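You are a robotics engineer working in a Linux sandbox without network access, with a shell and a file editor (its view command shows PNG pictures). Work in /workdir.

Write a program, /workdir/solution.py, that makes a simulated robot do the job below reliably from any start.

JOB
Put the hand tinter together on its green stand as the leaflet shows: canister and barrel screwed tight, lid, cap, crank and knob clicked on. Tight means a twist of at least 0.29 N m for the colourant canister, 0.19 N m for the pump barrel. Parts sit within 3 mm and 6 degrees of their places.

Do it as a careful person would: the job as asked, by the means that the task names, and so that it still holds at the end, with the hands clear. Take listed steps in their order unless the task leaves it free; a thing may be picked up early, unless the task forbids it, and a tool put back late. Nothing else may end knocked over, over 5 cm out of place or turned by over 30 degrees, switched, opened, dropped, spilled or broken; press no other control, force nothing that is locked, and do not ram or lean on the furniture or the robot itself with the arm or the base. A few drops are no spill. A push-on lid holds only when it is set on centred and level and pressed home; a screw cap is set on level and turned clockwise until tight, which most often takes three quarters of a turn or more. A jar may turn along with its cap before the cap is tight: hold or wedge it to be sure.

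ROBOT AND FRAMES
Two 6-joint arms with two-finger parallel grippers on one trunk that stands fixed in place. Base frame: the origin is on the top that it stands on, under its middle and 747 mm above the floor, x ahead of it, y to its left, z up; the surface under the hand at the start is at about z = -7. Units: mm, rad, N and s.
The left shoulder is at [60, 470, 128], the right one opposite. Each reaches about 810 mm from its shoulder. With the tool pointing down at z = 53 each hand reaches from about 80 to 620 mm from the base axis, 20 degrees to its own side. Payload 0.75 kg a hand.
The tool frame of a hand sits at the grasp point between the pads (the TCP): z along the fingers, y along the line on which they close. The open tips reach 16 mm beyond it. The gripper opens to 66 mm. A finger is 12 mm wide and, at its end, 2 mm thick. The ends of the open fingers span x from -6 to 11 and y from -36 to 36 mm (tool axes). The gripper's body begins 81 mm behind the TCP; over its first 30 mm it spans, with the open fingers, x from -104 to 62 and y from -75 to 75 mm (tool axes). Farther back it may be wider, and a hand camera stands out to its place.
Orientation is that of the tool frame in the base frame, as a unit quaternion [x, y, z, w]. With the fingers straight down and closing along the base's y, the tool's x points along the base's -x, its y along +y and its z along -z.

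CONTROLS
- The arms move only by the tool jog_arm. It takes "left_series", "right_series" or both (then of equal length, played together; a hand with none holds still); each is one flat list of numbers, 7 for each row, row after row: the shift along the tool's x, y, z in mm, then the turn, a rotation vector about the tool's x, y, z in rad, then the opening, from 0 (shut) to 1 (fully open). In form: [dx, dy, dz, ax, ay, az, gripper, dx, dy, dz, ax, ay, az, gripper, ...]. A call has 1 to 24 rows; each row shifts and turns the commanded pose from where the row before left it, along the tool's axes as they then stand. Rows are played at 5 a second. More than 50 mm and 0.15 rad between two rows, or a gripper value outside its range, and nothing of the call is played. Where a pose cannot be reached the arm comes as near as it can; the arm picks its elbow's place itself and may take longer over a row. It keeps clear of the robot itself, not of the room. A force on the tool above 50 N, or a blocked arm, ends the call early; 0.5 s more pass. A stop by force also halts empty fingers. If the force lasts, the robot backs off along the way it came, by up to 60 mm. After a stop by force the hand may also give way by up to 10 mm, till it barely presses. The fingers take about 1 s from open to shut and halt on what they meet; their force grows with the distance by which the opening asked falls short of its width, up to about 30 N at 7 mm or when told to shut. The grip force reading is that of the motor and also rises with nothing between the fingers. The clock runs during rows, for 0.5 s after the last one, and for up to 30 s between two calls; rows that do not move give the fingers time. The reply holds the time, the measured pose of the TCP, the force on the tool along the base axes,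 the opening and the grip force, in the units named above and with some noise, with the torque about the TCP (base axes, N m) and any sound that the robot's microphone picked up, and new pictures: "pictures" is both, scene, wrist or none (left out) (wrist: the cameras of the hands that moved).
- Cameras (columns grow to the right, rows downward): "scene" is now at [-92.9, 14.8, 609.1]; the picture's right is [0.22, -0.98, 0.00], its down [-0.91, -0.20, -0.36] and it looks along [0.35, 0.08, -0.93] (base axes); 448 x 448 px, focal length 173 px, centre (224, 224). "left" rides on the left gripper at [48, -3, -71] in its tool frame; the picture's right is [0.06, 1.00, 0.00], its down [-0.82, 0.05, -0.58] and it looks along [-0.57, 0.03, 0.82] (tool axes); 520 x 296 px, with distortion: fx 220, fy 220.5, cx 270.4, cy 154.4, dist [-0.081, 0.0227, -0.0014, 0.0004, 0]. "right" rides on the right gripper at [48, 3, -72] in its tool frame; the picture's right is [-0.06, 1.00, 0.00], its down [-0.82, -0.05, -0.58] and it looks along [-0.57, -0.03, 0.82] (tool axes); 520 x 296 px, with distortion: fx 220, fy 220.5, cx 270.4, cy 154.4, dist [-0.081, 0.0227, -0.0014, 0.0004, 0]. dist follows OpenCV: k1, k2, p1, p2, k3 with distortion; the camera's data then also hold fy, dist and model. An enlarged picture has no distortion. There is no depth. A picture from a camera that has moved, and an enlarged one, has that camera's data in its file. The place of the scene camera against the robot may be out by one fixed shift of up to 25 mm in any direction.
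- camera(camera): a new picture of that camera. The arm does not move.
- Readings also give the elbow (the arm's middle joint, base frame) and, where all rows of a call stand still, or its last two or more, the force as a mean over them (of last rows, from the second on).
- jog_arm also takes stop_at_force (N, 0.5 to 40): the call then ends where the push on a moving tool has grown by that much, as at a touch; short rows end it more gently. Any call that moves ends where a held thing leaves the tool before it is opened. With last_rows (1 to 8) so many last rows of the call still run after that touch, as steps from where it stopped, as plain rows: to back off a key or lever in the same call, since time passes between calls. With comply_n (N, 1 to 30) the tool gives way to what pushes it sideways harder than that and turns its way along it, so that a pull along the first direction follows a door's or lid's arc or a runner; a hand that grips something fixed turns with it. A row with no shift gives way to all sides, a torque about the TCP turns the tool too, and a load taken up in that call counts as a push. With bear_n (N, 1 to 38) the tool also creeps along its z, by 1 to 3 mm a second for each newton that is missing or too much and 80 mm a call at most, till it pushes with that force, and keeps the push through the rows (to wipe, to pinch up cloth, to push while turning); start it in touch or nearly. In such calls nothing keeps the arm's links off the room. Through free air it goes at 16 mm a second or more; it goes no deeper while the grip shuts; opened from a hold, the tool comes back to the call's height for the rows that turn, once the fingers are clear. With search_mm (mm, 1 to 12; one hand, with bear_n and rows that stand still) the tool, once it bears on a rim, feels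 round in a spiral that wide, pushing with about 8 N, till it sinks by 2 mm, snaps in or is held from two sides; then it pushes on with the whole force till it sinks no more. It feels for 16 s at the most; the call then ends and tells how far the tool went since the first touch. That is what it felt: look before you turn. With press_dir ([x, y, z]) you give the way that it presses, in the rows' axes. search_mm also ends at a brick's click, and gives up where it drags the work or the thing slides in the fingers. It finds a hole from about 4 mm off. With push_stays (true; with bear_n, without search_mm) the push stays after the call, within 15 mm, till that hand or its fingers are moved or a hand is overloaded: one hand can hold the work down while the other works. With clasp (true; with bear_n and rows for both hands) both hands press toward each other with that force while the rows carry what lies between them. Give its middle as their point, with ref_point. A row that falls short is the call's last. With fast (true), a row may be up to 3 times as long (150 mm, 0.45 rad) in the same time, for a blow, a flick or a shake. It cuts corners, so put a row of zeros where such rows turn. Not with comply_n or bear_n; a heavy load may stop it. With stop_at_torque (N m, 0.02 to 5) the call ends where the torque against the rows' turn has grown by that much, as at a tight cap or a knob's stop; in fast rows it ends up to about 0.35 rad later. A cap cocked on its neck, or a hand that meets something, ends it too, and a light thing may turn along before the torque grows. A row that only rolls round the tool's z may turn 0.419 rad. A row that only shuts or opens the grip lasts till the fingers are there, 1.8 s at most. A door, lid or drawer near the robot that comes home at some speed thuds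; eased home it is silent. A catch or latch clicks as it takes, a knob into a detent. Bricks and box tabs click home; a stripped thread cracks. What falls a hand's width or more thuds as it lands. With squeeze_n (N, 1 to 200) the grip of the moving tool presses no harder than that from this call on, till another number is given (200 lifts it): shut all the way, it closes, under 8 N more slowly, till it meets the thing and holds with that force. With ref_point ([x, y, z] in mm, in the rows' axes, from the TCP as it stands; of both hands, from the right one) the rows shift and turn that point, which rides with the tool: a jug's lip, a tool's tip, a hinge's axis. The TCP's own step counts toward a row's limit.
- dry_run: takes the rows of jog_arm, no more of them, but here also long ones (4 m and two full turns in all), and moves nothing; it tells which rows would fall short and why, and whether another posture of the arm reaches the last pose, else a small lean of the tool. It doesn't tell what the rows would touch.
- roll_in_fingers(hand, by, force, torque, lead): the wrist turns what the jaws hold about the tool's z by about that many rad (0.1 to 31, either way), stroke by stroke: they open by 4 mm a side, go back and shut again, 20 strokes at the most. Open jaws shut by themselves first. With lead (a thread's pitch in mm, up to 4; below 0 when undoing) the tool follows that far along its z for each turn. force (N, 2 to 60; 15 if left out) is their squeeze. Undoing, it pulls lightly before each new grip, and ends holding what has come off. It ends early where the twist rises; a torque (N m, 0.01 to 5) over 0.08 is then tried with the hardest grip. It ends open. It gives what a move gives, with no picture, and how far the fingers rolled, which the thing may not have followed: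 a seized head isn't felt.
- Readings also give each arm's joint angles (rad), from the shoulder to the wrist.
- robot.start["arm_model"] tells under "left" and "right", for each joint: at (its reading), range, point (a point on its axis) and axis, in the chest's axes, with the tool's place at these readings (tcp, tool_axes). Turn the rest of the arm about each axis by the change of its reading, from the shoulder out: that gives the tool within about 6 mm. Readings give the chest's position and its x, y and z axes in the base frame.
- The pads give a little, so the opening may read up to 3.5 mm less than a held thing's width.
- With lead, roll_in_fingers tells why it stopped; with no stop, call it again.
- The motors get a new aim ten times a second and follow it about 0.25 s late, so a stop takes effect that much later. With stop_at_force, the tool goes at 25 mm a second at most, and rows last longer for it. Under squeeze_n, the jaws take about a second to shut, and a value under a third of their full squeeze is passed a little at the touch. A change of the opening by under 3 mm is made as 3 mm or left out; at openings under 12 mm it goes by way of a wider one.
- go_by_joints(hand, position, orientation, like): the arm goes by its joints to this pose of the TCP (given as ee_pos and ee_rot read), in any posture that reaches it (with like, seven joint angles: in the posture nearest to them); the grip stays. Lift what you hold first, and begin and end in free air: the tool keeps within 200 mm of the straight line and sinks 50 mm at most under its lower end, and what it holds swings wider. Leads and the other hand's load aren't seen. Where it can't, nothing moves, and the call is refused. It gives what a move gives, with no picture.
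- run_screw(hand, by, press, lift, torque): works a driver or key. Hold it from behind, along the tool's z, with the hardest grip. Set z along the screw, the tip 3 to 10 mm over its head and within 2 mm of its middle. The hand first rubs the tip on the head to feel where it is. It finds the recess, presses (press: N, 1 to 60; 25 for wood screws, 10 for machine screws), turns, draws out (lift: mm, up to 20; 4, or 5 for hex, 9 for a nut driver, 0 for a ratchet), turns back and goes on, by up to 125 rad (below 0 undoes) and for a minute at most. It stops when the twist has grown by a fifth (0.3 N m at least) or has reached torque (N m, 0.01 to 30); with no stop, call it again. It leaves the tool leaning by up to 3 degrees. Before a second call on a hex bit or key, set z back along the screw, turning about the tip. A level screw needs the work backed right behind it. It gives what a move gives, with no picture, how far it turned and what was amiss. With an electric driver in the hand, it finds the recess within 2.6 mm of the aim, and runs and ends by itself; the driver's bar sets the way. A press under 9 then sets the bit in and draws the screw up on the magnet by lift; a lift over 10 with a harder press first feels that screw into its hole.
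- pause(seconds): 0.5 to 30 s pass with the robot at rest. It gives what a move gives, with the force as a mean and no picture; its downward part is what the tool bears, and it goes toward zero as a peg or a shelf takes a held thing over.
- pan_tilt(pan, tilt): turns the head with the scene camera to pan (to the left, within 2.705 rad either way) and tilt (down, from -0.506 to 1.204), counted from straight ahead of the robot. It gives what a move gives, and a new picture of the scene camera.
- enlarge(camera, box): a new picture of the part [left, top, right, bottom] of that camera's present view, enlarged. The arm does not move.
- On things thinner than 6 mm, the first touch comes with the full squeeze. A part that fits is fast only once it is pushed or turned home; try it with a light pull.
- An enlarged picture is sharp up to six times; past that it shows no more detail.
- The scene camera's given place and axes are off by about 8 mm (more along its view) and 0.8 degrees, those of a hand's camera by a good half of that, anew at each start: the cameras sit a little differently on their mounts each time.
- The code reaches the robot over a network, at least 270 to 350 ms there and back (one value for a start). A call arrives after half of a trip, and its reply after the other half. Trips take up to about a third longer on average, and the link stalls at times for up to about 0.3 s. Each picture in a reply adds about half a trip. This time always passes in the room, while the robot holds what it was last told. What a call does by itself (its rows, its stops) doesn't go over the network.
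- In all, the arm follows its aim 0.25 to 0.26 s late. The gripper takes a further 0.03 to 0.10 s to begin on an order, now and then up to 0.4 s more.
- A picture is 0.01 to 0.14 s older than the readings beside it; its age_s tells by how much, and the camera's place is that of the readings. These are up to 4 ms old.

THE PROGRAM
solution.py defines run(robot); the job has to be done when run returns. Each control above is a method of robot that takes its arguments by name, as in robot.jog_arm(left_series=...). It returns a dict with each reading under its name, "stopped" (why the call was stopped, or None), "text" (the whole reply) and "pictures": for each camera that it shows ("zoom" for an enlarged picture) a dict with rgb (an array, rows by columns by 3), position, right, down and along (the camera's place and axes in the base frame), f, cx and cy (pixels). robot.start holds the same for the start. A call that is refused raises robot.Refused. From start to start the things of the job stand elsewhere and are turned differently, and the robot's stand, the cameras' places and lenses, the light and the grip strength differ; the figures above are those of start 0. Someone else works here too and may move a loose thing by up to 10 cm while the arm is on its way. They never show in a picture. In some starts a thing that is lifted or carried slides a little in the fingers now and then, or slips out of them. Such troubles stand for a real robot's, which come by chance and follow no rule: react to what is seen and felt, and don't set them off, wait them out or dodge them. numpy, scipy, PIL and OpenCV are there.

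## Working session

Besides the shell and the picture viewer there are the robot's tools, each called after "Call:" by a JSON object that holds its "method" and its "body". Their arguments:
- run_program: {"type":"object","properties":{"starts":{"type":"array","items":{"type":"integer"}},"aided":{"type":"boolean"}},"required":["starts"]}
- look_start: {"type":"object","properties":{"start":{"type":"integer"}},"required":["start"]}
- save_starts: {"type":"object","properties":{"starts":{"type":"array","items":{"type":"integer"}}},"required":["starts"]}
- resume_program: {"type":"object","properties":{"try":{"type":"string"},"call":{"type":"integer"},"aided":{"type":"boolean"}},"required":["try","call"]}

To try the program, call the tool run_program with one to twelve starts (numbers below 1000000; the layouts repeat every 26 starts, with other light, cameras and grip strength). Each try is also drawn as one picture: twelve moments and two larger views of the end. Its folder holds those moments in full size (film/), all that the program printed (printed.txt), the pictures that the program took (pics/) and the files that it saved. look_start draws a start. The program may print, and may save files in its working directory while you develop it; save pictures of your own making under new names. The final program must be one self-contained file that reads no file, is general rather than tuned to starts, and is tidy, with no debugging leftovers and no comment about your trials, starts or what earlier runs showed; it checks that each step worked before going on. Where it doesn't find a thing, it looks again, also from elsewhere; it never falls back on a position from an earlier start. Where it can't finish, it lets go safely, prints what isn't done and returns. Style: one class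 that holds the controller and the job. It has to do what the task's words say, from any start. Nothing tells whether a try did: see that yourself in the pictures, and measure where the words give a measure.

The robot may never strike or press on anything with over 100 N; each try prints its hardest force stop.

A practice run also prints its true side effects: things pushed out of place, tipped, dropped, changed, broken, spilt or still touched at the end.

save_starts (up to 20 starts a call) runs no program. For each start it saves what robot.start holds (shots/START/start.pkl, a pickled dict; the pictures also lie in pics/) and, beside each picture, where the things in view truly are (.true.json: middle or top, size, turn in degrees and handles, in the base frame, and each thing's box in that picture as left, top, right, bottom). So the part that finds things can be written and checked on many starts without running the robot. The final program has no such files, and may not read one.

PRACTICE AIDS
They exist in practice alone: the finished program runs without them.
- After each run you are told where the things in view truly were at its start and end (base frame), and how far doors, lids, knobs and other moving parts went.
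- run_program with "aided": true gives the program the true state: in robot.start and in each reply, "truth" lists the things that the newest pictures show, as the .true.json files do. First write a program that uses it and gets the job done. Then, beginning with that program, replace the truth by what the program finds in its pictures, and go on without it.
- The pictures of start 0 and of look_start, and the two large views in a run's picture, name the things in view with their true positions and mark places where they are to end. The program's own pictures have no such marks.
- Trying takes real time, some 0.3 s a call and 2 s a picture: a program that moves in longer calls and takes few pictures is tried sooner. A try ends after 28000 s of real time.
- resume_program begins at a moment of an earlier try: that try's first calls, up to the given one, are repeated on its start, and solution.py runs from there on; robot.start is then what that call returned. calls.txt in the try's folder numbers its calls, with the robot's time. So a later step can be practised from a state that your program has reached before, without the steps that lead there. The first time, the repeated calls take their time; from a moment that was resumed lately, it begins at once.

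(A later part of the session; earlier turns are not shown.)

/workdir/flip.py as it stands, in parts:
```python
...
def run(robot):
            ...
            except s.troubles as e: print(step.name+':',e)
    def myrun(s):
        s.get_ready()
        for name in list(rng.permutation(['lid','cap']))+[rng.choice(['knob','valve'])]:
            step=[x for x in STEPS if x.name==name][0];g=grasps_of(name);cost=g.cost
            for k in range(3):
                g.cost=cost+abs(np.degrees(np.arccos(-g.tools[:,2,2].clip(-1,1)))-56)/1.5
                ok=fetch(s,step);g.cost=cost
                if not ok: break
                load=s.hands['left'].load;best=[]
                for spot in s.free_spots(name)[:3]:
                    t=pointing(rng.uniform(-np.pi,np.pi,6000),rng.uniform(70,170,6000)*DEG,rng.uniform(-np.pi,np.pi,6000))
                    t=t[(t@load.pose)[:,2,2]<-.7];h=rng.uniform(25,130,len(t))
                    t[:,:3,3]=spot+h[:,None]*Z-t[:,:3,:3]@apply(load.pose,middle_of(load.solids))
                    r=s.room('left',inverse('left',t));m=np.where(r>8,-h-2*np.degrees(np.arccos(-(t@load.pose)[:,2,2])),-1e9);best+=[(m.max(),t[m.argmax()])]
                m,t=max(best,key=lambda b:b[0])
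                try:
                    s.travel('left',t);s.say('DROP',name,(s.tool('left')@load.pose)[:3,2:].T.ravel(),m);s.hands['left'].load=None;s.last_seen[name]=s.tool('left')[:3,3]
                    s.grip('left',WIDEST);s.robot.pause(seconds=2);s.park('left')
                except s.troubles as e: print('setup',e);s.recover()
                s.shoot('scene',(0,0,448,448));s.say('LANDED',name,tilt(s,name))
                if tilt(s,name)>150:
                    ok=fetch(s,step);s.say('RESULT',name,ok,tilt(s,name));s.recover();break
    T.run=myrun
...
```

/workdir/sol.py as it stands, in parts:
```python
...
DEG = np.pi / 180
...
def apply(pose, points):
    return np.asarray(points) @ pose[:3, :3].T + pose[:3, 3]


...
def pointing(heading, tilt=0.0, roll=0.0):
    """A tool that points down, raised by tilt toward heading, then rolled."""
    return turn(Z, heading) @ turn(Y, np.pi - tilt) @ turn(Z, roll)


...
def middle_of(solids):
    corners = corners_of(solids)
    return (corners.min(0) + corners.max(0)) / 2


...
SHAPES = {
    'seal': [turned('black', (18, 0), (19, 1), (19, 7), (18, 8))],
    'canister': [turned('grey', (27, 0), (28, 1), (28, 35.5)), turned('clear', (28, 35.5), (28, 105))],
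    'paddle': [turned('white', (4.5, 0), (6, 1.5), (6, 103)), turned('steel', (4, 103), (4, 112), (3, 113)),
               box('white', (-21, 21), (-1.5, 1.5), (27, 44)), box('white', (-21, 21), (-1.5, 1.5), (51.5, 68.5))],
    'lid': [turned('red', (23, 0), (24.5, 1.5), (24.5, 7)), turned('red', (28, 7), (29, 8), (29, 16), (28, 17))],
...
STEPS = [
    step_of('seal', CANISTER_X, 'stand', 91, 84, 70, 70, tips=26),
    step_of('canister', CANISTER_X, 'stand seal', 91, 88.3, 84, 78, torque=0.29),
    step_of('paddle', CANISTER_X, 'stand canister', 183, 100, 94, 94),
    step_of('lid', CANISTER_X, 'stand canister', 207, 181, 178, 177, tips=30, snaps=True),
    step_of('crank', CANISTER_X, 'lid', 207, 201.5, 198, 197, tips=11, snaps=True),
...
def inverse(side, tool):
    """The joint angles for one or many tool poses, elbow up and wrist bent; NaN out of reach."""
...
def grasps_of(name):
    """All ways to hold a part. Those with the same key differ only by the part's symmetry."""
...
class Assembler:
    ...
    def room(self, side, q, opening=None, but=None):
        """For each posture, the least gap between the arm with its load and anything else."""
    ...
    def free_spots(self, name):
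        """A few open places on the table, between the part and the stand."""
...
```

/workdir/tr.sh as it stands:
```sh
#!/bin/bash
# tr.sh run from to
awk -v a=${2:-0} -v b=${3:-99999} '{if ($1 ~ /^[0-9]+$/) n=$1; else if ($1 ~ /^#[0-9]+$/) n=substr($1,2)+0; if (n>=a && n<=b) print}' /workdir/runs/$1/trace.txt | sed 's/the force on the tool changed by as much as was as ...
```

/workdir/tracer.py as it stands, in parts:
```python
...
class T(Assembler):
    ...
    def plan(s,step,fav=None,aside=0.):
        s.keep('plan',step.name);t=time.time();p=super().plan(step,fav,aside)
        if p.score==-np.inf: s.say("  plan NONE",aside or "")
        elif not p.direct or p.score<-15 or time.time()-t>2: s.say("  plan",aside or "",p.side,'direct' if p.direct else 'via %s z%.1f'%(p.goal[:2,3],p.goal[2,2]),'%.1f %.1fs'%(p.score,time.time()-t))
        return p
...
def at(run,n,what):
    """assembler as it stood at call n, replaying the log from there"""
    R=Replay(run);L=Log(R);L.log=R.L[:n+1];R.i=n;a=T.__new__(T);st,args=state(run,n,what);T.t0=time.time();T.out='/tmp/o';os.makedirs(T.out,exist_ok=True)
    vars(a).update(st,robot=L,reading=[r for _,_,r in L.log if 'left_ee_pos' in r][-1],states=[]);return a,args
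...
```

Call:
{"method": "run_program", "body": {"starts": [0,1,2,3,4,5,7,8], "aided": true}}

```text
start 0: the program ran to its end; ended at 320 s after 155 calls; force stops 0; side effects: tinter lid is still touched; picture: runs/055_start0/film.png
truly, at the start (base frame, mm): canister seal middle [108.0, 219.0, -3.0], turned 175.0 degrees; stirring paddle middle [330.0, 59.0, 53.0], turned -94.0 degrees; pump valve middle [259.0, 96.0, 5.0], turned 145.0 degrees; pump plunger middle [326.0, -6.0, 50.0], turned -94.0 degrees; dose collar middle [431.0, 124.0, 0.0], turned -102.0 degrees; colourant canister middle [74.0, 133.0, 21.0], turned 30.0 degrees; canister lid middle [403.0, 389.0, 1.0], turned -79.0 degrees; stirring crank middle [167.0, 374.0, 1.0], turned -126.0 degrees; pump barrel middle [218.0, -85.0, 10.0], turned -91.0 degrees; barrel cap middle [145.0, 1.0, 1.0], turned 88.0 degrees; plunger knob middle [315.0, 148.0, 6.0], turned 84.0 degrees; leaflet middle [544.0, -561.0, 125.0], turned -94.0 degrees; teal t-shirt middle [323.0, -337.0, 24.0], its own corners (two of the hem, then the upper outer ends) [[244.0, -337.0, -6.0], [316.0, -333.0, -6.0], [366.0, -439.0, -6.0], [273.0, -257.0, -6.0]], the middle of its top edge [405.0, -365.0, -3.0], 20% lying open; leaflet middle [600.0, 272.0, 125.0], turned -95.0 degrees
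truly, at the end (base frame, mm): canister seal middle [108.0, 219.0, -3.0], turned 175.0 degrees; stirring paddle middle [330.0, 59.0, 53.0], turned -94.0 degrees; pump valve middle [259.0, 96.0, 5.0], turned 145.0 degrees; pump plunger middle [326.0, -6.0, 50.0], turned -94.0 degrees; dose collar middle [431.0, 124.0, 0.0], turned -102.0 degrees; colourant canister middle [74.0, 133.0, 21.0], turned 30.0 degrees; canister lid middle [394.0, 413.0, 1.0], turned -80.0 degrees; stirring crank middle [167.0, 374.0, 1.0], turned -126.0 degrees; pump barrel middle [218.0, -85.0, 10.0], turned -91.0 degrees; barrel cap middle [145.0, 1.0, 1.0], turned 88.0 degrees; plunger knob middle [315.0, 148.0, 6.0], turned 84.0 degrees; leaflet middle [600.0, 272.0, 125.0], turned -95.0 degrees; teal t-shirt middle [323.0, -337.0, 24.0], its own corners (two of the hem, then the upper outer ends) [[244.0, -337.0, -6.0], [316.0, -333.0, -6.0], [366.0, -439.0, -6.0], [273.0, -257.0, -6.0]], the middle of its top edge [405.0, -365.0, -3.0], 20% lying open; leaflet middle [544.0, -561.0, 125.0], turned -94.0 degrees
CRASH
todo 11

start 1: the program ran to its end; ended at 839 s after 476 calls; force stops 0; side effects: none; picture: runs/055_start1/film.png
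truly, at the start (base frame, mm): canister seal middle [215.0, -12.0, -1.0], turned -115.0 degrees; stirring paddle middle [278.0, -32.0, 55.0], turned -92.0 degrees; pump valve middle [213.0, -148.0, 7.0], turned -30.0 degrees; pump plunger middle [276.0, -97.0, 52.0], turned -92.0 degrees; dose collar middle [87.0, -14.0, 2.0], turned -140.0 degrees; colourant canister middle [29.0, 147.0, 23.0], turned 32.0 degrees; canister lid middle [317.0, 224.0, 3.0], turned -56.0 degrees; stirring crank middle [284.0, 417.0, 4.0], turned -166.0 degrees; pump barrel middle [201.0, -214.0, 12.0], turned -28.0 degrees; barrel cap middle [4.0, -204.0, 3.0], turned -88.0 degrees; plunger knob middle [240.0, 260.0, 8.0], turned 140.0 degrees; leaflet middle [566.0, 14.0, 128.0], turned -92.0 degrees; teal t-shirt middle [282.0, -428.0, 27.0], its own corners (two of the hem, then the upper outer ends) [[203.0, -430.0, -4.0], [275.0, -423.0, -4.0], [327.0, -528.0, -4.0], [230.0, -349.0, -4.0]], the middle of its top edge [365.0, -453.0, 0.0], 20% lying open
truly, at the end (base frame, mm): canister seal middle [215.0, -12.0, -1.0], turned -115.0 degrees; stirring paddle middle [278.0, -32.0, 55.0], turned -92.0 degrees; pump valve middle [144.0, -97.0, 7.0], turned -66.0 degrees; pump plunger middle [276.0, -97.0, 52.0], turned -92.0 degrees; dose collar middle [87.0, -14.0, 2.0], turned -140.0 degrees; colourant canister middle [29.0, 147.0, 23.0], turned 32.0 degrees; canister lid middle [357.0, 236.0, 3.0], turned -57.0 degrees; stirring crank middle [284.0, 417.0, 4.0], turned -166.0 degrees; pump barrel middle [201.0, -214.0, 12.0], turned -28.0 degrees; plunger knob middle [240.0, 260.0, 8.0], turned 140.0 degrees; teal t-shirt middle [282.0, -428.0, 27.0], its own corners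 (two of the hem, then the upper outer ends) [[203.0, -430.0, -4.0], [275.0, -423.0, -4.0], [327.0, -528.0, -4.0], [230.0, -349.0, -4.0]], the middle of its top edge [365.0, -453.0, 0.0], 20% lying open; leaflet middle [510.0, -646.0, 128.0], turned -92.0 degrees; leaflet middle [566.0, 14.0, 128.0], turned -92.0 degrees
todo 11

start 2: the program ran to its end; ended at 626 s after 381 calls; force stops 0; side effects: none; picture: runs/055_start2/film.png
truly, at the start (base frame, mm): canister seal middle [50.0, 167.0, -1.0], turned -43.0 degrees; stirring paddle middle [311.0, -15.0, 56.0], turned -85.0 degrees; pump valve middle [311.0, 130.0, 7.0], turned -164.0 degrees; pump plunger middle [316.0, -80.0, 52.0], turned -85.0 degrees; dose collar middle [209.0, -8.0, 2.0], turned 0.0 degrees; colourant canister middle [389.0, 286.0, 23.0], turned 170.0 degrees; canister lid middle [93.0, 336.0, 4.0], turned 68.0 degrees; stirring crank middle [206.0, 360.0, 4.0], turned -82.0 degrees; pump barrel middle [410.0, -138.0, 12.0], turned 117.0 degrees; barrel cap middle [264.0, 286.0, 4.0], turned 163.0 degrees; plunger knob middle [133.0, 15.0, 8.0], turned 133.0 degrees; teal t-shirt middle [362.0, -408.0, 27.0], its own corners (two of the hem, then the upper outer ends) [[283.0, -419.0, -3.0], [354.0, -404.0, -3.0], [419.0, -502.0, -4.0], [301.0, -336.0, -4.0]], the middle of its top edge [447.0, -423.0, 0.0], 20% lying open; leaflet middle [614.0, -597.0, 128.0], turned -85.0 degrees; leaflet middle [596.0, 115.0, 128.0], turned -87.0 degrees
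truly, at the end (base frame, mm): canister seal middle [50.0, 167.0, -1.0], turned -43.0 degrees; stirring paddle middle [311.0, -15.0, 56.0], turned -85.0 degrees; pump valve middle [389.0, 121.0, 7.0], turned -165.0 degrees; pump plunger middle [316.0, -80.0, 52.0], turned -85.0 degrees; dose collar middle [209.0, -8.0, 2.0], turned 0.0 degrees; colourant canister middle [389.0, 286.0, 23.0], turned 170.0 degrees; canister lid middle [302.0, 388.0, 4.0], turned 66.0 degrees; stirring crank middle [206.0, 360.0, 4.0], turned -82.0 degrees; pump barrel middle [410.0, -138.0, 12.0], turned 117.0 degrees; barrel cap middle [398.0, 419.0, 4.0], turned 167.0 degrees; plunger knob middle [133.0, 15.0, 8.0], turned 133.0 degrees; leaflet middle [596.0, 115.0, 128.0], turned -87.0 degrees; teal t-shirt middle [362.0, -408.0, 27.0], its own corners (two of the hem, then the upper outer ends) [[283.0, -419.0, -3.0], [354.0, -404.0, -3.0], [419.0, -502.0, -4.0], [301.0, -336.0, -4.0]], the middle of its top edge [447.0, -423.0, 0.0], 20% lying open
todo 11

start 3: the program ran to its end; ended at 650 s after 381 calls; force stops 0; side effects: none; picture: runs/055_start3/film.png
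truly, at the start (base frame, mm): canister seal middle [360.0, 109.0, 0.0], turned -55.0 degrees; stirring paddle middle [327.0, -46.0, 56.0], turned -93.0 degrees; pump plunger middle [324.0, -111.0, 53.0], turned -93.0 degrees; dose collar middle [68.0, 46.0, 3.0], turned 13.0 degrees; colourant canister middle [204.0, 269.0, 24.0], turned -118.0 degrees; canister lid middle [376.0, 211.0, 4.0], turned -134.0 degrees; stirring crank middle [93.0, 152.0, 5.0], turned 17.0 degrees; pump barrel middle [43.0, -145.0, 13.0], turned -52.0 degrees; barrel cap middle [407.0, -24.0, 4.0], turned 159.0 degrees; plunger knob middle [411.0, -151.0, 9.0], turned -59.0 degrees; leaflet middle [593.0, 105.0, 128.0], turned -81.0 degrees; teal t-shirt middle [327.0, -442.0, 28.0], its own corners (two of the hem, then the upper outer ends) [[248.0, -443.0, -3.0], [320.0, -437.0, -3.0], [372.0, -542.0, -3.0], [276.0, -363.0, -3.0]], the middle of its top edge [410.0, -468.0, 1.0], 20% lying open
truly, at the end (base frame, mm): canister seal middle [360.0, 109.0, 0.0], turned -55.0 degrees; stirring paddle middle [327.0, -46.0, 56.0], turned -93.0 degrees; pump valve middle [386.0, 212.0, 8.0], turned -151.0 degrees; pump plunger middle [324.0, -111.0, 53.0], turned -93.0 degrees; dose collar middle [68.0, 46.0, 3.0], turned 13.0 degrees; colourant canister middle [204.0, 269.0, 24.0], turned -118.0 degrees; canister lid middle [351.0, 367.0, 4.0], turned -132.0 degrees; stirring crank middle [93.0, 152.0, 5.0], turned 17.0 degrees; pump barrel middle [43.0, -145.0, 13.0], turned -52.0 degrees; barrel cap middle [183.0, -88.0, 4.0], turned 158.0 degrees; plunger knob middle [411.0, -151.0, 9.0], turned -59.0 degrees; leaflet middle [593.0, 105.0, 128.0], turned -81.0 degrees; teal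 t-shirt middle [327.0, -442.0, 28.0], its own corners (two of the hem, then the upper outer ends) [[248.0, -443.0, -3.0], [320.0, -437.0, -3.0], [372.0, -542.0, -3.0], [276.0, -363.0, -3.0]], the middle of its top edge [410.0, -468.0, 1.0], 20% lying open; leaflet middle [553.0, -661.0, 128.0], turned -93.0 degrees
todo 11

start 4: the program ran to its end; ended at 663 s after 369 calls; force stops 0; side effects: none; picture: runs/055_start4/film.png
truly, at the start (base frame, mm): canister seal middle [16.0, 180.0, -1.0], turned 164.0 degrees; stirring paddle middle [300.0, 12.0, 56.0], turned -76.0 degrees; pump valve middle [279.0, 130.0, 7.0], turned 98.0 degrees; pump plunger middle [315.0, -51.0, 52.0], turned -76.0 degrees; dose collar middle [81.0, 157.0, 2.0], turned -14.0 degrees; colourant canister middle [233.0, 297.0, 23.0], turned 21.0 degrees; canister lid middle [308.0, 210.0, 4.0], turned 30.0 degrees; stirring crank middle [226.0, 392.0, 4.0], turned -62.0 degrees; pump barrel middle [104.0, -248.0, 12.0], turned 127.0 degrees; barrel cap middle [400.0, 43.0, 4.0], turned 92.0 degrees; plunger knob middle [409.0, -59.0, 8.0], turned 167.0 degrees; leaflet middle [552.0, 177.0, 128.0], turned -75.0 degrees; teal t-shirt middle [412.0, -368.0, 27.0], its own corners (two of the hem, then the upper outer ends) [[336.0, -391.0, -3.0], [404.0, -365.0, -3.0], [483.0, -451.0, -4.0], [340.0, -306.0, -4.0]], the middle of its top edge [498.0, -369.0, 0.0], 20% lying open
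truly, at the end (base frame, mm): canister seal middle [16.0, 180.0, -1.0], turned 164.0 degrees; stirring paddle middle [300.0, 12.0, 56.0], turned -76.0 degrees; pump plunger middle [315.0, -51.0, 52.0], turned -76.0 degrees; dose collar middle [81.0, 157.0, 2.0], turned -14.0 degrees; colourant canister middle [233.0, 297.0, 23.0], turned 21.0 degrees; canister lid middle [356.0, 451.0, 4.0], turned 30.0 degrees; stirring crank middle [226.0, 392.0, 4.0], turned -62.0 degrees; pump barrel middle [104.0, -248.0, 12.0], turned 127.0 degrees; barrel cap middle [172.0, -90.0, 4.0], turned 92.0 degrees; plunger knob middle [355.0, 182.0, 8.0], turned 1.0 degrees; leaflet middle [552.0, 177.0, 128.0], turned -75.0 degrees; teal t-shirt middle [412.0, -368.0, 27.0], its own corners (two of the hem, then the upper outer ends) [[336.0, -391.0, -3.0], [404.0, -365.0, -3.0], [483.0, -451.0, -4.0], [340.0, -306.0, -4.0]], the middle of its top edge [498.0, -369.0, 0.0], 20% lying open
todo 11

start 5: the program ran to its end; ended at 656 s after 382 calls; force stops 0; side effects: none; picture: runs/055_start5/film.png
truly, at the start (base frame, mm): canister seal middle [146.0, 361.0, 1.0], turned -84.0 degrees; stirring paddle middle [312.0, 16.0, 57.0], turned -76.0 degrees; pump plunger middle [328.0, -47.0, 54.0], turned -76.0 degrees; dose collar middle [424.0, -175.0, 4.0], turned 47.0 degrees; colourant canister middle [275.0, 461.0, 25.0], turned 55.0 degrees; canister lid middle [315.0, 144.0, 5.0], turned -112.0 degrees; stirring crank middle [290.0, 334.0, 6.0], turned -104.0 degrees; pump barrel middle [441.0, 24.0, 14.0], turned -118.0 degrees; barrel cap middle [19.0, 163.0, 5.0], turned -18.0 degrees; plunger knob middle [223.0, -12.0, 10.0], turned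 92.0 degrees; leaflet middle [523.0, 342.0, 129.0], turned -80.0 degrees; teal t-shirt middle [427.0, -362.0, 29.0], its own corners (two of the hem, then the upper outer ends) [[352.0, -387.0, -2.0], [419.0, -360.0, -2.0], [499.0, -446.0, -2.0], [355.0, -302.0, -2.0]], the middle of its top edge [514.0, -364.0, 2.0], 20% lying open
truly, at the end (base frame, mm): canister seal middle [146.0, 361.0, 1.0], turned -84.0 degrees; stirring paddle middle [312.0, 16.0, 57.0], turned -76.0 degrees; pump plunger middle [328.0, -47.0, 54.0], turned -76.0 degrees; dose collar middle [424.0, -175.0, 4.0], turned 47.0 degrees; colourant canister middle [275.0, 461.0, 25.0], turned 55.0 degrees; canister lid middle [341.0, 147.0, 5.0], turned -110.0 degrees; stirring crank middle [290.0, 334.0, 6.0], turned -104.0 degrees; pump barrel middle [441.0, 24.0, 14.0], turned -118.0 degrees; teal t-shirt middle [427.0, -362.0, 29.0], its own corners (two of the hem, then the upper outer ends) [[352.0, -387.0, -2.0], [419.0, -360.0, -2.0], [499.0, -446.0, -2.0], [355.0, -302.0, -2.0]], the middle of its top edge [514.0, -364.0, 2.0], 20% lying open
todo 11

start 7: the program ran to its end; ended at 685 s after 387 calls; force stops 0; side effects: none; picture: runs/055_start7/film.png
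truly, at the start (base frame, mm): canister seal middle [280.0, 365.0, -3.0], turned 78.0 degrees; stirring paddle middle [362.0, 74.0, 53.0], turned -84.0 degrees; pump plunger middle [368.0, 9.0, 50.0], turned -84.0 degrees; dose collar middle [106.0, -116.0, 0.0], turned 92.0 degrees; colourant canister middle [266.0, 508.0, 21.0], turned 175.0 degrees; canister lid middle [42.0, 306.0, 1.0], turned 112.0 degrees; stirring crank middle [362.0, 276.0, 1.0], turned 140.0 degrees; pump barrel middle [226.0, 18.0, 10.0], turned -142.0 degrees; barrel cap middle [165.0, -81.0, 1.0], turned -136.0 degrees; plunger knob middle [427.0, 105.0, 6.0], turned 60.0 degrees; teal t-shirt middle [418.0, -318.0, 24.0], its own corners (two of the hem, then the upper outer ends) [[340.0, -330.0, -6.0], [411.0, -315.0, -6.0], [477.0, -411.0, -6.0], [356.0, -247.0, -6.0]], the middle of its top edge [504.0, -332.0, -2.0], 20% lying open; leaflet middle [673.0, -503.0, 125.0], turned -84.0 degrees
truly, at the end (base frame, mm): canister seal middle [280.0, 365.0, -3.0], turned 78.0 degrees; stirring paddle middle [362.0, 74.0, 53.0], turned -84.0 degrees; pump plunger middle [368.0, 9.0, 50.0], turned -84.0 degrees; dose collar middle [106.0, -116.0, 0.0], turned 92.0 degrees; colourant canister middle [266.0, 508.0, 21.0], turned 175.0 degrees; stirring crank middle [362.0, 276.0, 1.0], turned 140.0 degrees; pump barrel middle [226.0, 18.0, 10.0], turned -142.0 degrees; barrel cap middle [239.0, -120.0, 1.0], turned -149.0 degrees; plunger knob middle [427.0, 105.0, 6.0], turned 60.0 degrees; teal t-shirt middle [418.0, -318.0, 24.0], its own corners (two of the hem, then the upper outer ends) [[340.0, -330.0, -6.0], [411.0, -315.0, -6.0], [477.0, -411.0, -6.0], [356.0, -247.0,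 -6.0]], the middle of its top edge [504.0, -332.0, -2.0], 20% lying open
todo 11

start 8: the program ran to its end; ended at 608 s after 369 calls; force stops 0; side effects: none; picture: runs/055_start8/film.png
truly, at the start (base frame, mm): canister seal middle [123.0, 131.0, -4.0], turned 170.0 degrees; stirring paddle middle [339.0, -43.0, 52.0], turned -95.0 degrees; pump plunger middle [333.0, -108.0, 49.0], turned -95.0 degrees; dose collar middle [270.0, -232.0, -1.0], turned 83.0 degrees; colourant canister middle [62.0, 271.0, 20.0], turned 39.0 degrees; canister lid middle [304.0, 306.0, 0.0], turned 134.0 degrees; stirring crank middle [351.0, 93.0, 1.0], turned 53.0 degrees; pump barrel middle [122.0, -37.0, 9.0], turned -106.0 degrees; barrel cap middle [420.0, 148.0, 0.0], turned 25.0 degrees; plunger knob middle [373.0, 23.0, 5.0], turned 120.0 degrees; leaflet middle [601.0, 96.0, 124.0], turned -108.0 degrees; teal t-shirt middle [323.0, -439.0, 24.0], its own corners (two of the hem, then the upper outer ends) [[244.0, -437.0, -7.0], [316.0, -434.0, -7.0], [363.0, -541.0, -7.0], [275.0, -358.0, -7.0]], the middle of its top edge [404.0, -468.0, -3.0], 20% lying open
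truly, at the end (base frame, mm): canister seal middle [123.0, 131.0, -4.0], turned 170.0 degrees; stirring paddle middle [339.0, -43.0, 52.0], turned -95.0 degrees; pump valve middle [250.0, -111.0, 4.0], turned 94.0 degrees; pump plunger middle [333.0, -108.0, 49.0], turned -95.0 degrees; dose collar middle [270.0, -232.0, -1.0], turned 83.0 degrees; colourant canister middle [62.0, 271.0, 20.0], turned 39.0 degrees; canister lid middle [295.0, 328.0, 0.0], turned 140.0 degrees; stirring crank middle [351.0, 93.0, 1.0], turned 53.0 degrees; pump barrel middle [122.0, -37.0, 9.0], turned -106.0 degrees; barrel cap middle [443.0, 300.0, 0.0], turned 26.0 degrees; plunger knob middle [388.0, 455.0, 5.0], turned 123.0 degrees; teal t-shirt middle [323.0, -439.0, 24.0], its own corners (two of the hem, then the upper outer ends) [[244.0, -437.0, -7.0], [316.0, -434.0, -7.0], [363.0, -541.0, -7.0], [275.0, -358.0, -7.0]], the middle of its top edge [404.0, -468.0, -3.0], 20% lying open; leaflet middle [601.0, 96.0, 124.0], turned -108.0 degrees; leaflet middle [539.0, -668.0, 124.0], turned -95.0 degrees
todo 11
```

```bash
cd /workdir; tail -12 runs/055_start0/trace.txt | cut -c1-170; ./tr.sh 055_start2 60 180 | cut -c1-130| head -40
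```

```text
    return self.follow(side, inverse(side, between(self.tool(side), goal, step)), **options)
           ~~~~~~~~~~~^^^^^^^^^^^^^^^^^^^^^^^^^^^^^^^^^^^^^^^^^^^^^^^^^^^^^^^^^^^^^^^^^^^^^^
  File "/workdir/sol.py", line 1023, in follow
    stopped = self.jog(side, [untwist(inv(a) @ b) for a, b in zip(poses, poses[1:])], **options)
  File "/workdir/sol.py", line 986, in jog
    return any(self.take_in(side, self.robot.jog_arm(**call, **options)) for call in calls)
  File "/workdir/sol.py", line 986, in <genexpr>
    return any(self.take_in(side, self.robot.jog_arm(**call, **options)) for call in calls)
               ~~~~~~~~~~~~^^^^^^^^^^^^^^^^^^^^^^^^^^^^^^^^^^^^^^^^^^^^^
  File "/workdir/sol.py", line 977, in take_in
    raise Mishap('it slipped out of the fingers')
sol.Mishap: it slipped out of the fingers
 70 t196 cal right 25 [ 0.9 0.2 -0.1 -1.9 -0.9 -1.4] [ 3.8 -1.8 -4.2] stand [199.1 131.1 -6.7] -84.7
 70 t196 room [([609.0, 116.0], 1.02), ([629.0, -596.0], 0.81)]
 70 t196 survey scene {'seal': 1.05, 'canister': 1.1, 'paddle': 0.96, 'lid': 0.95, 'crank': 1.0, 'valve': 1.02, 'barrel': 1.08, 'p
 78 t240 look cap r0.95 moved [-1.3 0. -0.5] tilt 0 sunk -0.3
 78 t240 TRUTH cap 0 
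 82 t244 look cap r1.06 moved [0.1 0.7 1.4] tilt 0 sunk 1.1
 82 t244 TRUTH cap 0 
 91 t257 take left score 8.9 slant 0 site 12 w 32.6 [258.9 283.9 18.4]
setup there is no room for the hand
 103 t274 lower 8 [-272.7 222.1 1.4] ok F [-1.8, 0.6, 12.4]
 107 t279 LANDED cap 0
 111 t282 look cap r1.09 moved [-0.2 -0.9 -1.6] tilt 1 sunk -0.2
 111 t282 TRUTH cap 0 
 115 t285 look cap r1.07 moved [0.3 0.6 1.3] tilt 1 sunk 1.1
 115 t285 TRUTH cap 0 
 124 t298 take left score 8.9 slant 0 site 12 w 32.6 [392.8 420.2 18.5]
setup there is no room for the hand
 139 t318 lower 12 [-272.3 221.1 0.9] ok F [-2.1, -0.1, 10.3]
 143 t322 LANDED cap 0
 147 t325 look cap r1.06 moved [-0.5 -0.5 -1.5] tilt 0 sunk -0.4
 147 t325 TRUTH cap 0 
 151 t329 look cap r1.09 moved [0.4 0.4 1.6] tilt 0 sunk 1.2
 151 t329 TRUTH cap 0 
 161 t343 take left score 8.9 slant 0 site 12 w 32.0 [392.5 419.5 18.5]
setup there is no room for the hand
 174 t360 lower 10 [-272.4 220.3 0.8] ok F [0.3, -0.6, 13.8]
 178 t364 LANDED cap 0
 178 t364 plan left direct -16.5 0.6s
```

```bash
cd /workdir; sed -i "s/            step=\[x for x in STEPS if x.name==name\]\[0\]/            name=str(name);step=[x for x in STEPS if x.name==name][0]/" flip.py
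cat > /tmp/t.py <<'E'
from tracer import *
S=pickle.load(open('runs/055_start2/states.pkl','rb'));n=[x[0] for x in S if x[1]=='plan'][0]
s,_=at('055_start2',n,'plan');rng=np.random.default_rng(0)
for name in ('lid','cap','knob','valve'):
    step=[x for x in STEPS if x.name==name][0];g=grasps_of(name);g.cost=g.cost+abs(np.degrees(np.arccos(-g.tools[:,2,2].clip(-1,1)))-56)/1.5-10
    s.hands['left'].load=None
    p=s.plan(step,'left');print(name,p.score,p.direct,np.degrees(np.arccos(-p.grasp[2,2])))
    load=s.hands['left'].load=Record(name=name,solids=SHAPES[name],pose=inv(p.grasp));best=[]
    for spot in s.free_spots(name)[:3]:
        t=pointing(rng.uniform(-np.pi,np.pi,6000),rng.uniform(70,170,6000)*DEG,rng.uniform(-np.pi,np.pi,6000))
        t=t[(t@load.pose)[:,2,2]<-.7];h=rng.uniform(25,130,len(t))
        t[:,:3,3]=spot+h[:,None]*Z-t[:,:3,:3]@apply(load.pose,middle_of(load.solids))
        r=s.room('left',inverse('left',t));m=np.where(r>8,-h-2*np.degrees(np.arccos(-(t@load.pose)[:,2,2])),-1e9);print(m.max(),(t[m.argmax()]@load.pose)[:3,2:].T.ravel())
E
./py /tmp/t.py
```

```text
lid -10.344534395530328 True 40.000000000000014
-179.550730413212 [ -0.6   0.4  -0.7 395.2 416.9  88.4]
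-1000000000.0 [  -0.2   -0.3   -0.9  121.6 -117.   117.6]
-183.21220912677524 [ -0.5  -0.4  -0.8 124.1 303.4 105.8]
cap 6.862102776053457 True 56.00000000000002
-193.20559371280365 [ -0.5   0.5  -0.7 394.5 415.8 101.9]
-1000000000.0 [  -0.7    0.2   -0.7  156.  -121.5   95.2]
-197.00184508268654 [ -0.5  -0.5  -0.7 424.2 154.  112.8]
knob -10.631676784513711 True 29.99999999999998
-1000000000.0 [   0.4   -0.1   -0.9  114.6 -118.1  109. ]
-208.47791403453596 [ -0.1   0.7  -0.7 391.1 410.9 121. ]
-1000000000.0 [  0.2  -0.1  -1.  417.3  31.6  32.6]
valve 9.092481554316018 True 56.00000000000002
-1000000000.0 [ -0.5  -0.4  -0.7 396.4 125.1 119.9]
-1000000000.0 [  -0.1   -0.5   -0.9  151.1 -114.3   45.7]
-199.18019276356586 [ -0.3   0.5  -0.8 394.  413.5 123. ]
```

```bash
cd /workdir; sed -i "s/-56)\/1.5$/-56)\/1.5-10/; s/for k in range(3):/for k in range(4):/; s/s.free_spots(name)\[:3\]/s.free_spots(name)/; s/print('setup',e);s.recover()/print('setup',e);rec(s)/; s/;s.recover();break/;rec(s);break/" flip.py
sed -i "s/^    def myrun(s):/    def rec(s):\n        with suppress(Mishap): s.recover()\n    def myrun(s):/" flip.py; cp flip.py solution.py; ./py -c "import flip"; grep -n "1.5-10" flip.py | wc -l
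```

```text
1
```

Call:
{"method": "run_program", "body": {"starts": [0,2,3,4,8], "aided": true}}

```text
start 0: the program ran to its end; ended at 1147 s after 535 calls; force stops 0; side effects: none; picture: runs/056_start0/film.png
truly, at the start (base frame, mm): canister seal middle [108.0, 219.0, -3.0], turned 175.0 degrees; stirring paddle middle [330.0, 59.0, 53.0], turned -94.0 degrees; pump valve middle [259.0, 96.0, 5.0], turned 145.0 degrees; pump plunger middle [326.0, -6.0, 50.0], turned -94.0 degrees; dose collar middle [431.0, 124.0, 0.0], turned -102.0 degrees; colourant canister middle [74.0, 133.0, 21.0], turned 30.0 degrees; canister lid middle [403.0, 389.0, 1.0], turned -79.0 degrees; stirring crank middle [167.0, 374.0, 1.0], turned -126.0 degrees; pump barrel middle [218.0, -85.0, 10.0], turned -91.0 degrees; barrel cap middle [145.0, 1.0, 1.0], turned 88.0 degrees; plunger knob middle [315.0, 148.0, 6.0], turned 84.0 degrees; leaflet middle [544.0, -561.0, 125.0], turned -94.0 degrees; teal t-shirt middle [323.0, -337.0, 24.0], its own corners (two of the hem, then the upper outer ends) [[244.0, -337.0, -6.0], [316.0, -333.0, -6.0], [366.0, -439.0, -6.0], [273.0, -257.0, -6.0]], the middle of its top edge [405.0, -365.0, -3.0], 20% lying open; leaflet middle [600.0, 272.0, 125.0], turned -95.0 degrees
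truly, at the end (base frame, mm): canister seal middle [108.0, 219.0, -3.0], turned 175.0 degrees; stirring paddle middle [330.0, 59.0, 53.0], turned -94.0 degrees; pump valve middle [259.0, 96.0, 5.0], turned 145.0 degrees; pump plunger middle [326.0, -6.0, 50.0], turned -94.0 degrees; dose collar middle [431.0, 124.0, 0.0], turned -102.0 degrees; colourant canister middle [74.0, 133.0, 21.0], turned 30.0 degrees; canister lid middle [397.0, 386.0, 1.0], turned 39.0 degrees; stirring crank middle [167.0, 374.0, 1.0], turned -126.0 degrees; pump barrel middle [218.0, -85.0, 10.0], turned -91.0 degrees; barrel cap middle [212.0, 405.0, 10.0], turned 133.0 degrees; plunger knob middle [391.0, 246.0, 6.0], turned -2.0 degrees; leaflet middle [600.0, 272.0, 125.0], turned -95.0 degrees; teal t-shirt middle [323.0, -337.0, 24.0], its own corners (two of the hem, then the upper outer ends) [[244.0, -337.0, -6.0], [316.0, -333.0, -6.0], [366.0, -439.0, -6.0], [273.0, -257.0, -6.0]], the middle of its top edge [405.0, -365.0, -3.0], 20% lying open; leaflet middle [544.0, -561.0, 125.0], turned -94.0 degrees
todo 11

start 2: the program ran to its end; ended at 866 s after 401 calls; force stops 0; side effects: none; picture: runs/056_start2/film.png
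truly, at the start (base frame, mm): canister seal middle [50.0, 167.0, -1.0], turned -43.0 degrees; stirring paddle middle [311.0, -15.0, 56.0], turned -85.0 degrees; pump valve middle [311.0, 130.0, 7.0], turned -164.0 degrees; pump plunger middle [316.0, -80.0, 52.0], turned -85.0 degrees; dose collar middle [209.0, -8.0, 2.0], turned 0.0 degrees; colourant canister middle [389.0, 286.0, 23.0], turned 170.0 degrees; canister lid middle [93.0, 336.0, 4.0], turned 68.0 degrees; stirring crank middle [206.0, 360.0, 4.0], turned -82.0 degrees; pump barrel middle [410.0, -138.0, 12.0], turned 117.0 degrees; barrel cap middle [264.0, 286.0, 4.0], turned 163.0 degrees; plunger knob middle [133.0, 15.0, 8.0], turned 133.0 degrees; teal t-shirt middle [362.0, -408.0, 27.0], its own corners (two of the hem, then the upper outer ends) [[283.0, -419.0, -3.0], [354.0, -404.0, -3.0], [419.0, -502.0, -4.0], [301.0, -336.0, -4.0]], the middle of its top edge [447.0, -423.0, 0.0], 20% lying open; leaflet middle [614.0, -597.0, 128.0], turned -85.0 degrees; leaflet middle [596.0, 115.0, 128.0], turned -87.0 degrees
truly, at the end (base frame, mm): canister seal middle [50.0, 167.0, -1.0], turned -43.0 degrees; stirring paddle middle [311.0, -15.0, 56.0], turned -85.0 degrees; pump valve middle [411.0, -14.0, 3.0], turned 19.0 degrees; pump plunger middle [316.0, -80.0, 52.0], turned -85.0 degrees; dose collar middle [209.0, -8.0, 2.0], turned 0.0 degrees; colourant canister middle [389.0, 286.0, 23.0], turned 170.0 degrees; canister lid middle [305.0, 413.0, 4.0], turned 154.0 degrees; stirring crank middle [206.0, 360.0, 4.0], turned -82.0 degrees; pump barrel middle [410.0, -138.0, 12.0], turned 117.0 degrees; barrel cap middle [416.0, 408.0, 12.0], turned -46.0 degrees; plunger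 knob middle [133.0, 15.0, 8.0], turned 133.0 degrees; teal t-shirt middle [362.0, -408.0, 27.0], its own corners (two of the hem, then the upper outer ends) [[283.0, -419.0, -3.0], [354.0, -404.0, -3.0], [419.0, -502.0, -4.0], [301.0, -336.0, -4.0]], the middle of its top edge [447.0, -423.0, 0.0], 20% lying open
todo 11

start 3: the program ran to its end; ended at 1413 s after 553 calls; force stops 0; side effects: none; picture: runs/056_start3/film.png
truly, at the start (base frame, mm): canister seal middle [360.0, 109.0, 0.0], turned -55.0 degrees; stirring paddle middle [327.0, -46.0, 56.0], turned -93.0 degrees; pump plunger middle [324.0, -111.0, 53.0], turned -93.0 degrees; dose collar middle [68.0, 46.0, 3.0], turned 13.0 degrees; colourant canister middle [204.0, 269.0, 24.0], turned -118.0 degrees; canister lid middle [376.0, 211.0, 4.0], turned -134.0 degrees; stirring crank middle [93.0, 152.0, 5.0], turned 17.0 degrees; pump barrel middle [43.0, -145.0, 13.0], turned -52.0 degrees; barrel cap middle [407.0, -24.0, 4.0], turned 159.0 degrees; plunger knob middle [411.0, -151.0, 9.0], turned -59.0 degrees; leaflet middle [593.0, 105.0, 128.0], turned -81.0 degrees; teal t-shirt middle [327.0, -442.0, 28.0], its own corners (two of the hem, then the upper outer ends) [[248.0, -443.0, -3.0], [320.0, -437.0, -3.0], [372.0, -542.0, -3.0], [276.0, -363.0, -3.0]], the middle of its top edge [410.0, -468.0, 1.0], 20% lying open
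truly, at the end (base frame, mm): canister seal middle [360.0, 109.0, 0.0], turned -55.0 degrees; stirring paddle middle [327.0, -46.0, 56.0], turned -93.0 degrees; pump valve middle [167.0, 353.0, 8.0], turned -43.0 degrees; pump plunger middle [324.0, -111.0, 53.0], turned -93.0 degrees; dose collar middle [68.0, 46.0, 3.0], turned 13.0 degrees; colourant canister middle [204.0, 269.0, 24.0], turned -118.0 degrees; canister lid middle [308.0, 344.0, 4.0], turned 56.0 degrees; stirring crank middle [93.0, 152.0, 5.0], turned 17.0 degrees; pump barrel middle [43.0, -145.0, 13.0], turned -52.0 degrees; barrel cap middle [414.0, 381.0, 12.0], turned -180.0 degrees; plunger knob middle [411.0, -151.0, 9.0], turned -59.0 degrees; teal t-shirt middle [327.0, -442.0, 28.0], its own corners (two of the hem, then the upper outer ends) [[248.0, -443.0, -3.0], [320.0, -437.0, -3.0], [372.0, -542.0, -3.0], [276.0, -363.0, -3.0]], the middle of its top edge [410.0, -468.0, 1.0], 20% lying open; leaflet middle [553.0, -661.0, 128.0], turned -93.0 degrees
todo 11

start 4: the program ran to its end; ended at 939 s after 449 calls; force stops 0; side effects: none; picture: runs/056_start4/film.png
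truly, at the start (base frame, mm): canister seal middle [16.0, 180.0, -1.0], turned 164.0 degrees; stirring paddle middle [300.0, 12.0, 56.0], turned -76.0 degrees; pump valve middle [279.0, 130.0, 7.0], turned 98.0 degrees; pump plunger middle [315.0, -51.0, 52.0], turned -76.0 degrees; dose collar middle [81.0, 157.0, 2.0], turned -14.0 degrees; colourant canister middle [233.0, 297.0, 23.0], turned 21.0 degrees; canister lid middle [308.0, 210.0, 4.0], turned 30.0 degrees; stirring crank middle [226.0, 392.0, 4.0], turned -62.0 degrees; pump barrel middle [104.0, -248.0, 12.0], turned 127.0 degrees; barrel cap middle [400.0, 43.0, 4.0], turned 92.0 degrees; plunger knob middle [409.0, -59.0, 8.0], turned 167.0 degrees; leaflet middle [552.0, 177.0, 128.0], turned -75.0 degrees; teal t-shirt middle [412.0, -368.0, 27.0], its own corners (two of the hem, then the upper outer ends) [[336.0, -391.0, -3.0], [404.0, -365.0, -3.0], [483.0, -451.0, -4.0], [340.0, -306.0, -4.0]], the middle of its top edge [498.0, -369.0, 0.0], 20% lying open
truly, at the end (base frame, mm): canister seal middle [16.0, 180.0, -1.0], turned 164.0 degrees; stirring paddle middle [300.0, 12.0, 56.0], turned -76.0 degrees; pump plunger middle [315.0, -51.0, 52.0], turned -76.0 degrees; dose collar middle [81.0, 157.0, 2.0], turned -14.0 degrees; colourant canister middle [233.0, 297.0, 23.0], turned 21.0 degrees; canister lid middle [175.0, -95.0, 4.0], turned -118.0 degrees; stirring crank middle [226.0, 392.0, 4.0], turned -62.0 degrees; pump barrel middle [104.0, -248.0, 12.0], turned 127.0 degrees; barrel cap middle [343.0, 442.0, 12.0], turned -45.0 degrees; plunger knob middle [312.0, 304.0, 9.0], turned -173.0 degrees; teal t-shirt middle [412.0, -368.0, 27.0], its own corners (two of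 the hem, then the upper outer ends) [[336.0, -391.0, -3.0], [404.0, -365.0, -3.0], [483.0, -451.0, -4.0], [340.0, -306.0, -4.0]], the middle of its top edge [498.0, -369.0, 0.0], 20% lying open
todo 11

start 8: the program ran to its end; ended at 2305 s after 967 calls; force stops 0; side effects: tinter lid on the floor; tinter gland on the floor; picture: runs/056_start8/film.png
truly, at the start (base frame, mm): canister seal middle [123.0, 131.0, -4.0], turned 170.0 degrees; stirring paddle middle [339.0, -43.0, 52.0], turned -95.0 degrees; pump plunger middle [333.0, -108.0, 49.0], turned -95.0 degrees; dose collar middle [270.0, -232.0, -1.0], turned 83.0 degrees; colourant canister middle [62.0, 271.0, 20.0], turned 39.0 degrees; canister lid middle [304.0, 306.0, 0.0], turned 134.0 degrees; stirring crank middle [351.0, 93.0, 1.0], turned 53.0 degrees; pump barrel middle [122.0, -37.0, 9.0], turned -106.0 degrees; barrel cap middle [420.0, 148.0, 0.0], turned 25.0 degrees; plunger knob middle [373.0, 23.0, 5.0], turned 120.0 degrees; leaflet middle [601.0, 96.0, 124.0], turned -108.0 degrees; teal t-shirt middle [323.0, -439.0, 24.0], its own corners (two of the hem, then the upper outer ends) [[244.0, -437.0, -7.0], [316.0, -434.0, -7.0], [363.0, -541.0, -7.0], [275.0, -358.0, -7.0]], the middle of its top edge [404.0, -468.0, -3.0], 20% lying open
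truly, at the end (base frame, mm): canister seal middle [123.0, 131.0, -4.0], turned 170.0 degrees; stirring paddle middle [339.0, -43.0, 52.0], turned -95.0 degrees; pump valve middle [250.0, -111.0, 4.0], turned 94.0 degrees; pump plunger middle [333.0, -108.0, 49.0], turned -95.0 degrees; dose collar middle [270.0, -232.0, -1.0], turned 83.0 degrees; colourant canister middle [62.0, 271.0, 20.0], turned 39.0 degrees; canister lid middle [423.0, -77.0, -740.0], turned -99.0 degrees; stirring crank middle [351.0, 93.0, 1.0], turned 53.0 degrees; pump barrel middle [122.0, -37.0, 9.0], turned -106.0 degrees; barrel cap middle [810.0, 754.0, -740.0], turned -175.0 degrees; plunger knob middle [409.0, 438.0, 6.0], turned 6.0 degrees; leaflet middle [601.0, 96.0, 124.0], turned -108.0 degrees; teal t-shirt middle [323.0, -439.0, 24.0], its own corners (two of the hem, then the upper outer ends) [[244.0, -437.0, -7.0], [316.0, -434.0, -7.0], [363.0, -541.0, -7.0], [275.0, -358.0, -7.0]], the middle of its top edge [404.0, -468.0, -3.0], 20% lying open; leaflet middle [539.0, -668.0, 124.0], turned -95.0 degrees
todo 11
```

```bash
cd /workdir; for r in 0 2 3 4 8; do echo == $r; grep -E "LANDED|RESULT|WRONG|^[a-z]" runs/056_start$r/trace.txt | sed 's/  */ /g; s/ t[0-9]* / /' | tr '\n' ';'; echo; done
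```

```text
== 0
 87 LANDED lid 137; 98 TRUTH lid 137 WRONG; 102 TRUTH lid 137 WRONG; 166 LANDED lid 135; 177 TRUTH lid 135 WRONG; 181 TRUTH lid 135 WRONG; 228 LANDED lid 180; 242 TRUTH lid 180 WRONG; 285 RESULT lid True 0; 334 LANDED cap 0; 370 LANDED cap 0; 405 LANDED cap 0;setup it slipped out of the fingers; 438 LANDED cap 90; 466 LANDED knob 180; 522 RESULT knob True 69;
== 2
 99 LANDED cap 180; 110 TRUTH cap 180 WRONG; 114 TRUTH cap 180 WRONG; 156 RESULT cap True 90; 202 LANDED lid 180; 212 TRUTH lid 180 WRONG; 259 RESULT lid True 0; 297 LANDED valve 90; 330 LANDED valve 75; 364 LANDED valve 75; 401 LANDED valve 90;
== 3
 95 LANDED lid 0; 127 LANDED lid 0; 160 LANDED lid 0; 196 LANDED lid 0; 223 LANDED cap 136; 235 TRUTH cap 136 WRONG; 239 TRUTH cap 136 WRONG; 290 LANDED cap 153; 349 RESULT cap True 90; 396 LANDED valve 75; 429 LANDED valve 180;valve: no hand can get at it; 470 TRUTH valve 180 WRONG;valve: no hand can get at it; 488 TRUTH valve 180 WRONG;valve: no hand can get at it; 542 TRUTH valve 180 WRONG; 552 TRUTH valve 180 WRONG;valve: no hand can get at it; 552 RESULT valve None 180;
== 4
 99 LANDED cap 180; 110 TRUTH cap 180 WRONG; 114 TRUTH cap 180 WRONG; 155 RESULT cap True 90; 201 LANDED lid 0; 235 LANDED lid 0;setup there is no room for the hand; 281 LANDED lid 0;setup there is no room for the hand; 318 LANDED lid 0; 348 LANDED knob 69; 383 LANDED knob 0; 417 LANDED knob 90; 449 LANDED knob 69;
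== 8
 90 LANDED cap 0; 123 LANDED cap 0; 160 LANDED cap 0;cap: it is not to be seen;cap: it is not to be seen;cap: it is not to be seen;cap: it is not to be seen; 500 LANDED lid 0; 533 LANDED lid 0; 565 LANDED lid 0;lid: it is not to be seen;lid: it is not to be seen;lid: it is not to be seen;lid: it is not to be seen; 895 LANDED knob 180; 953 RESULT knob True 90;
```

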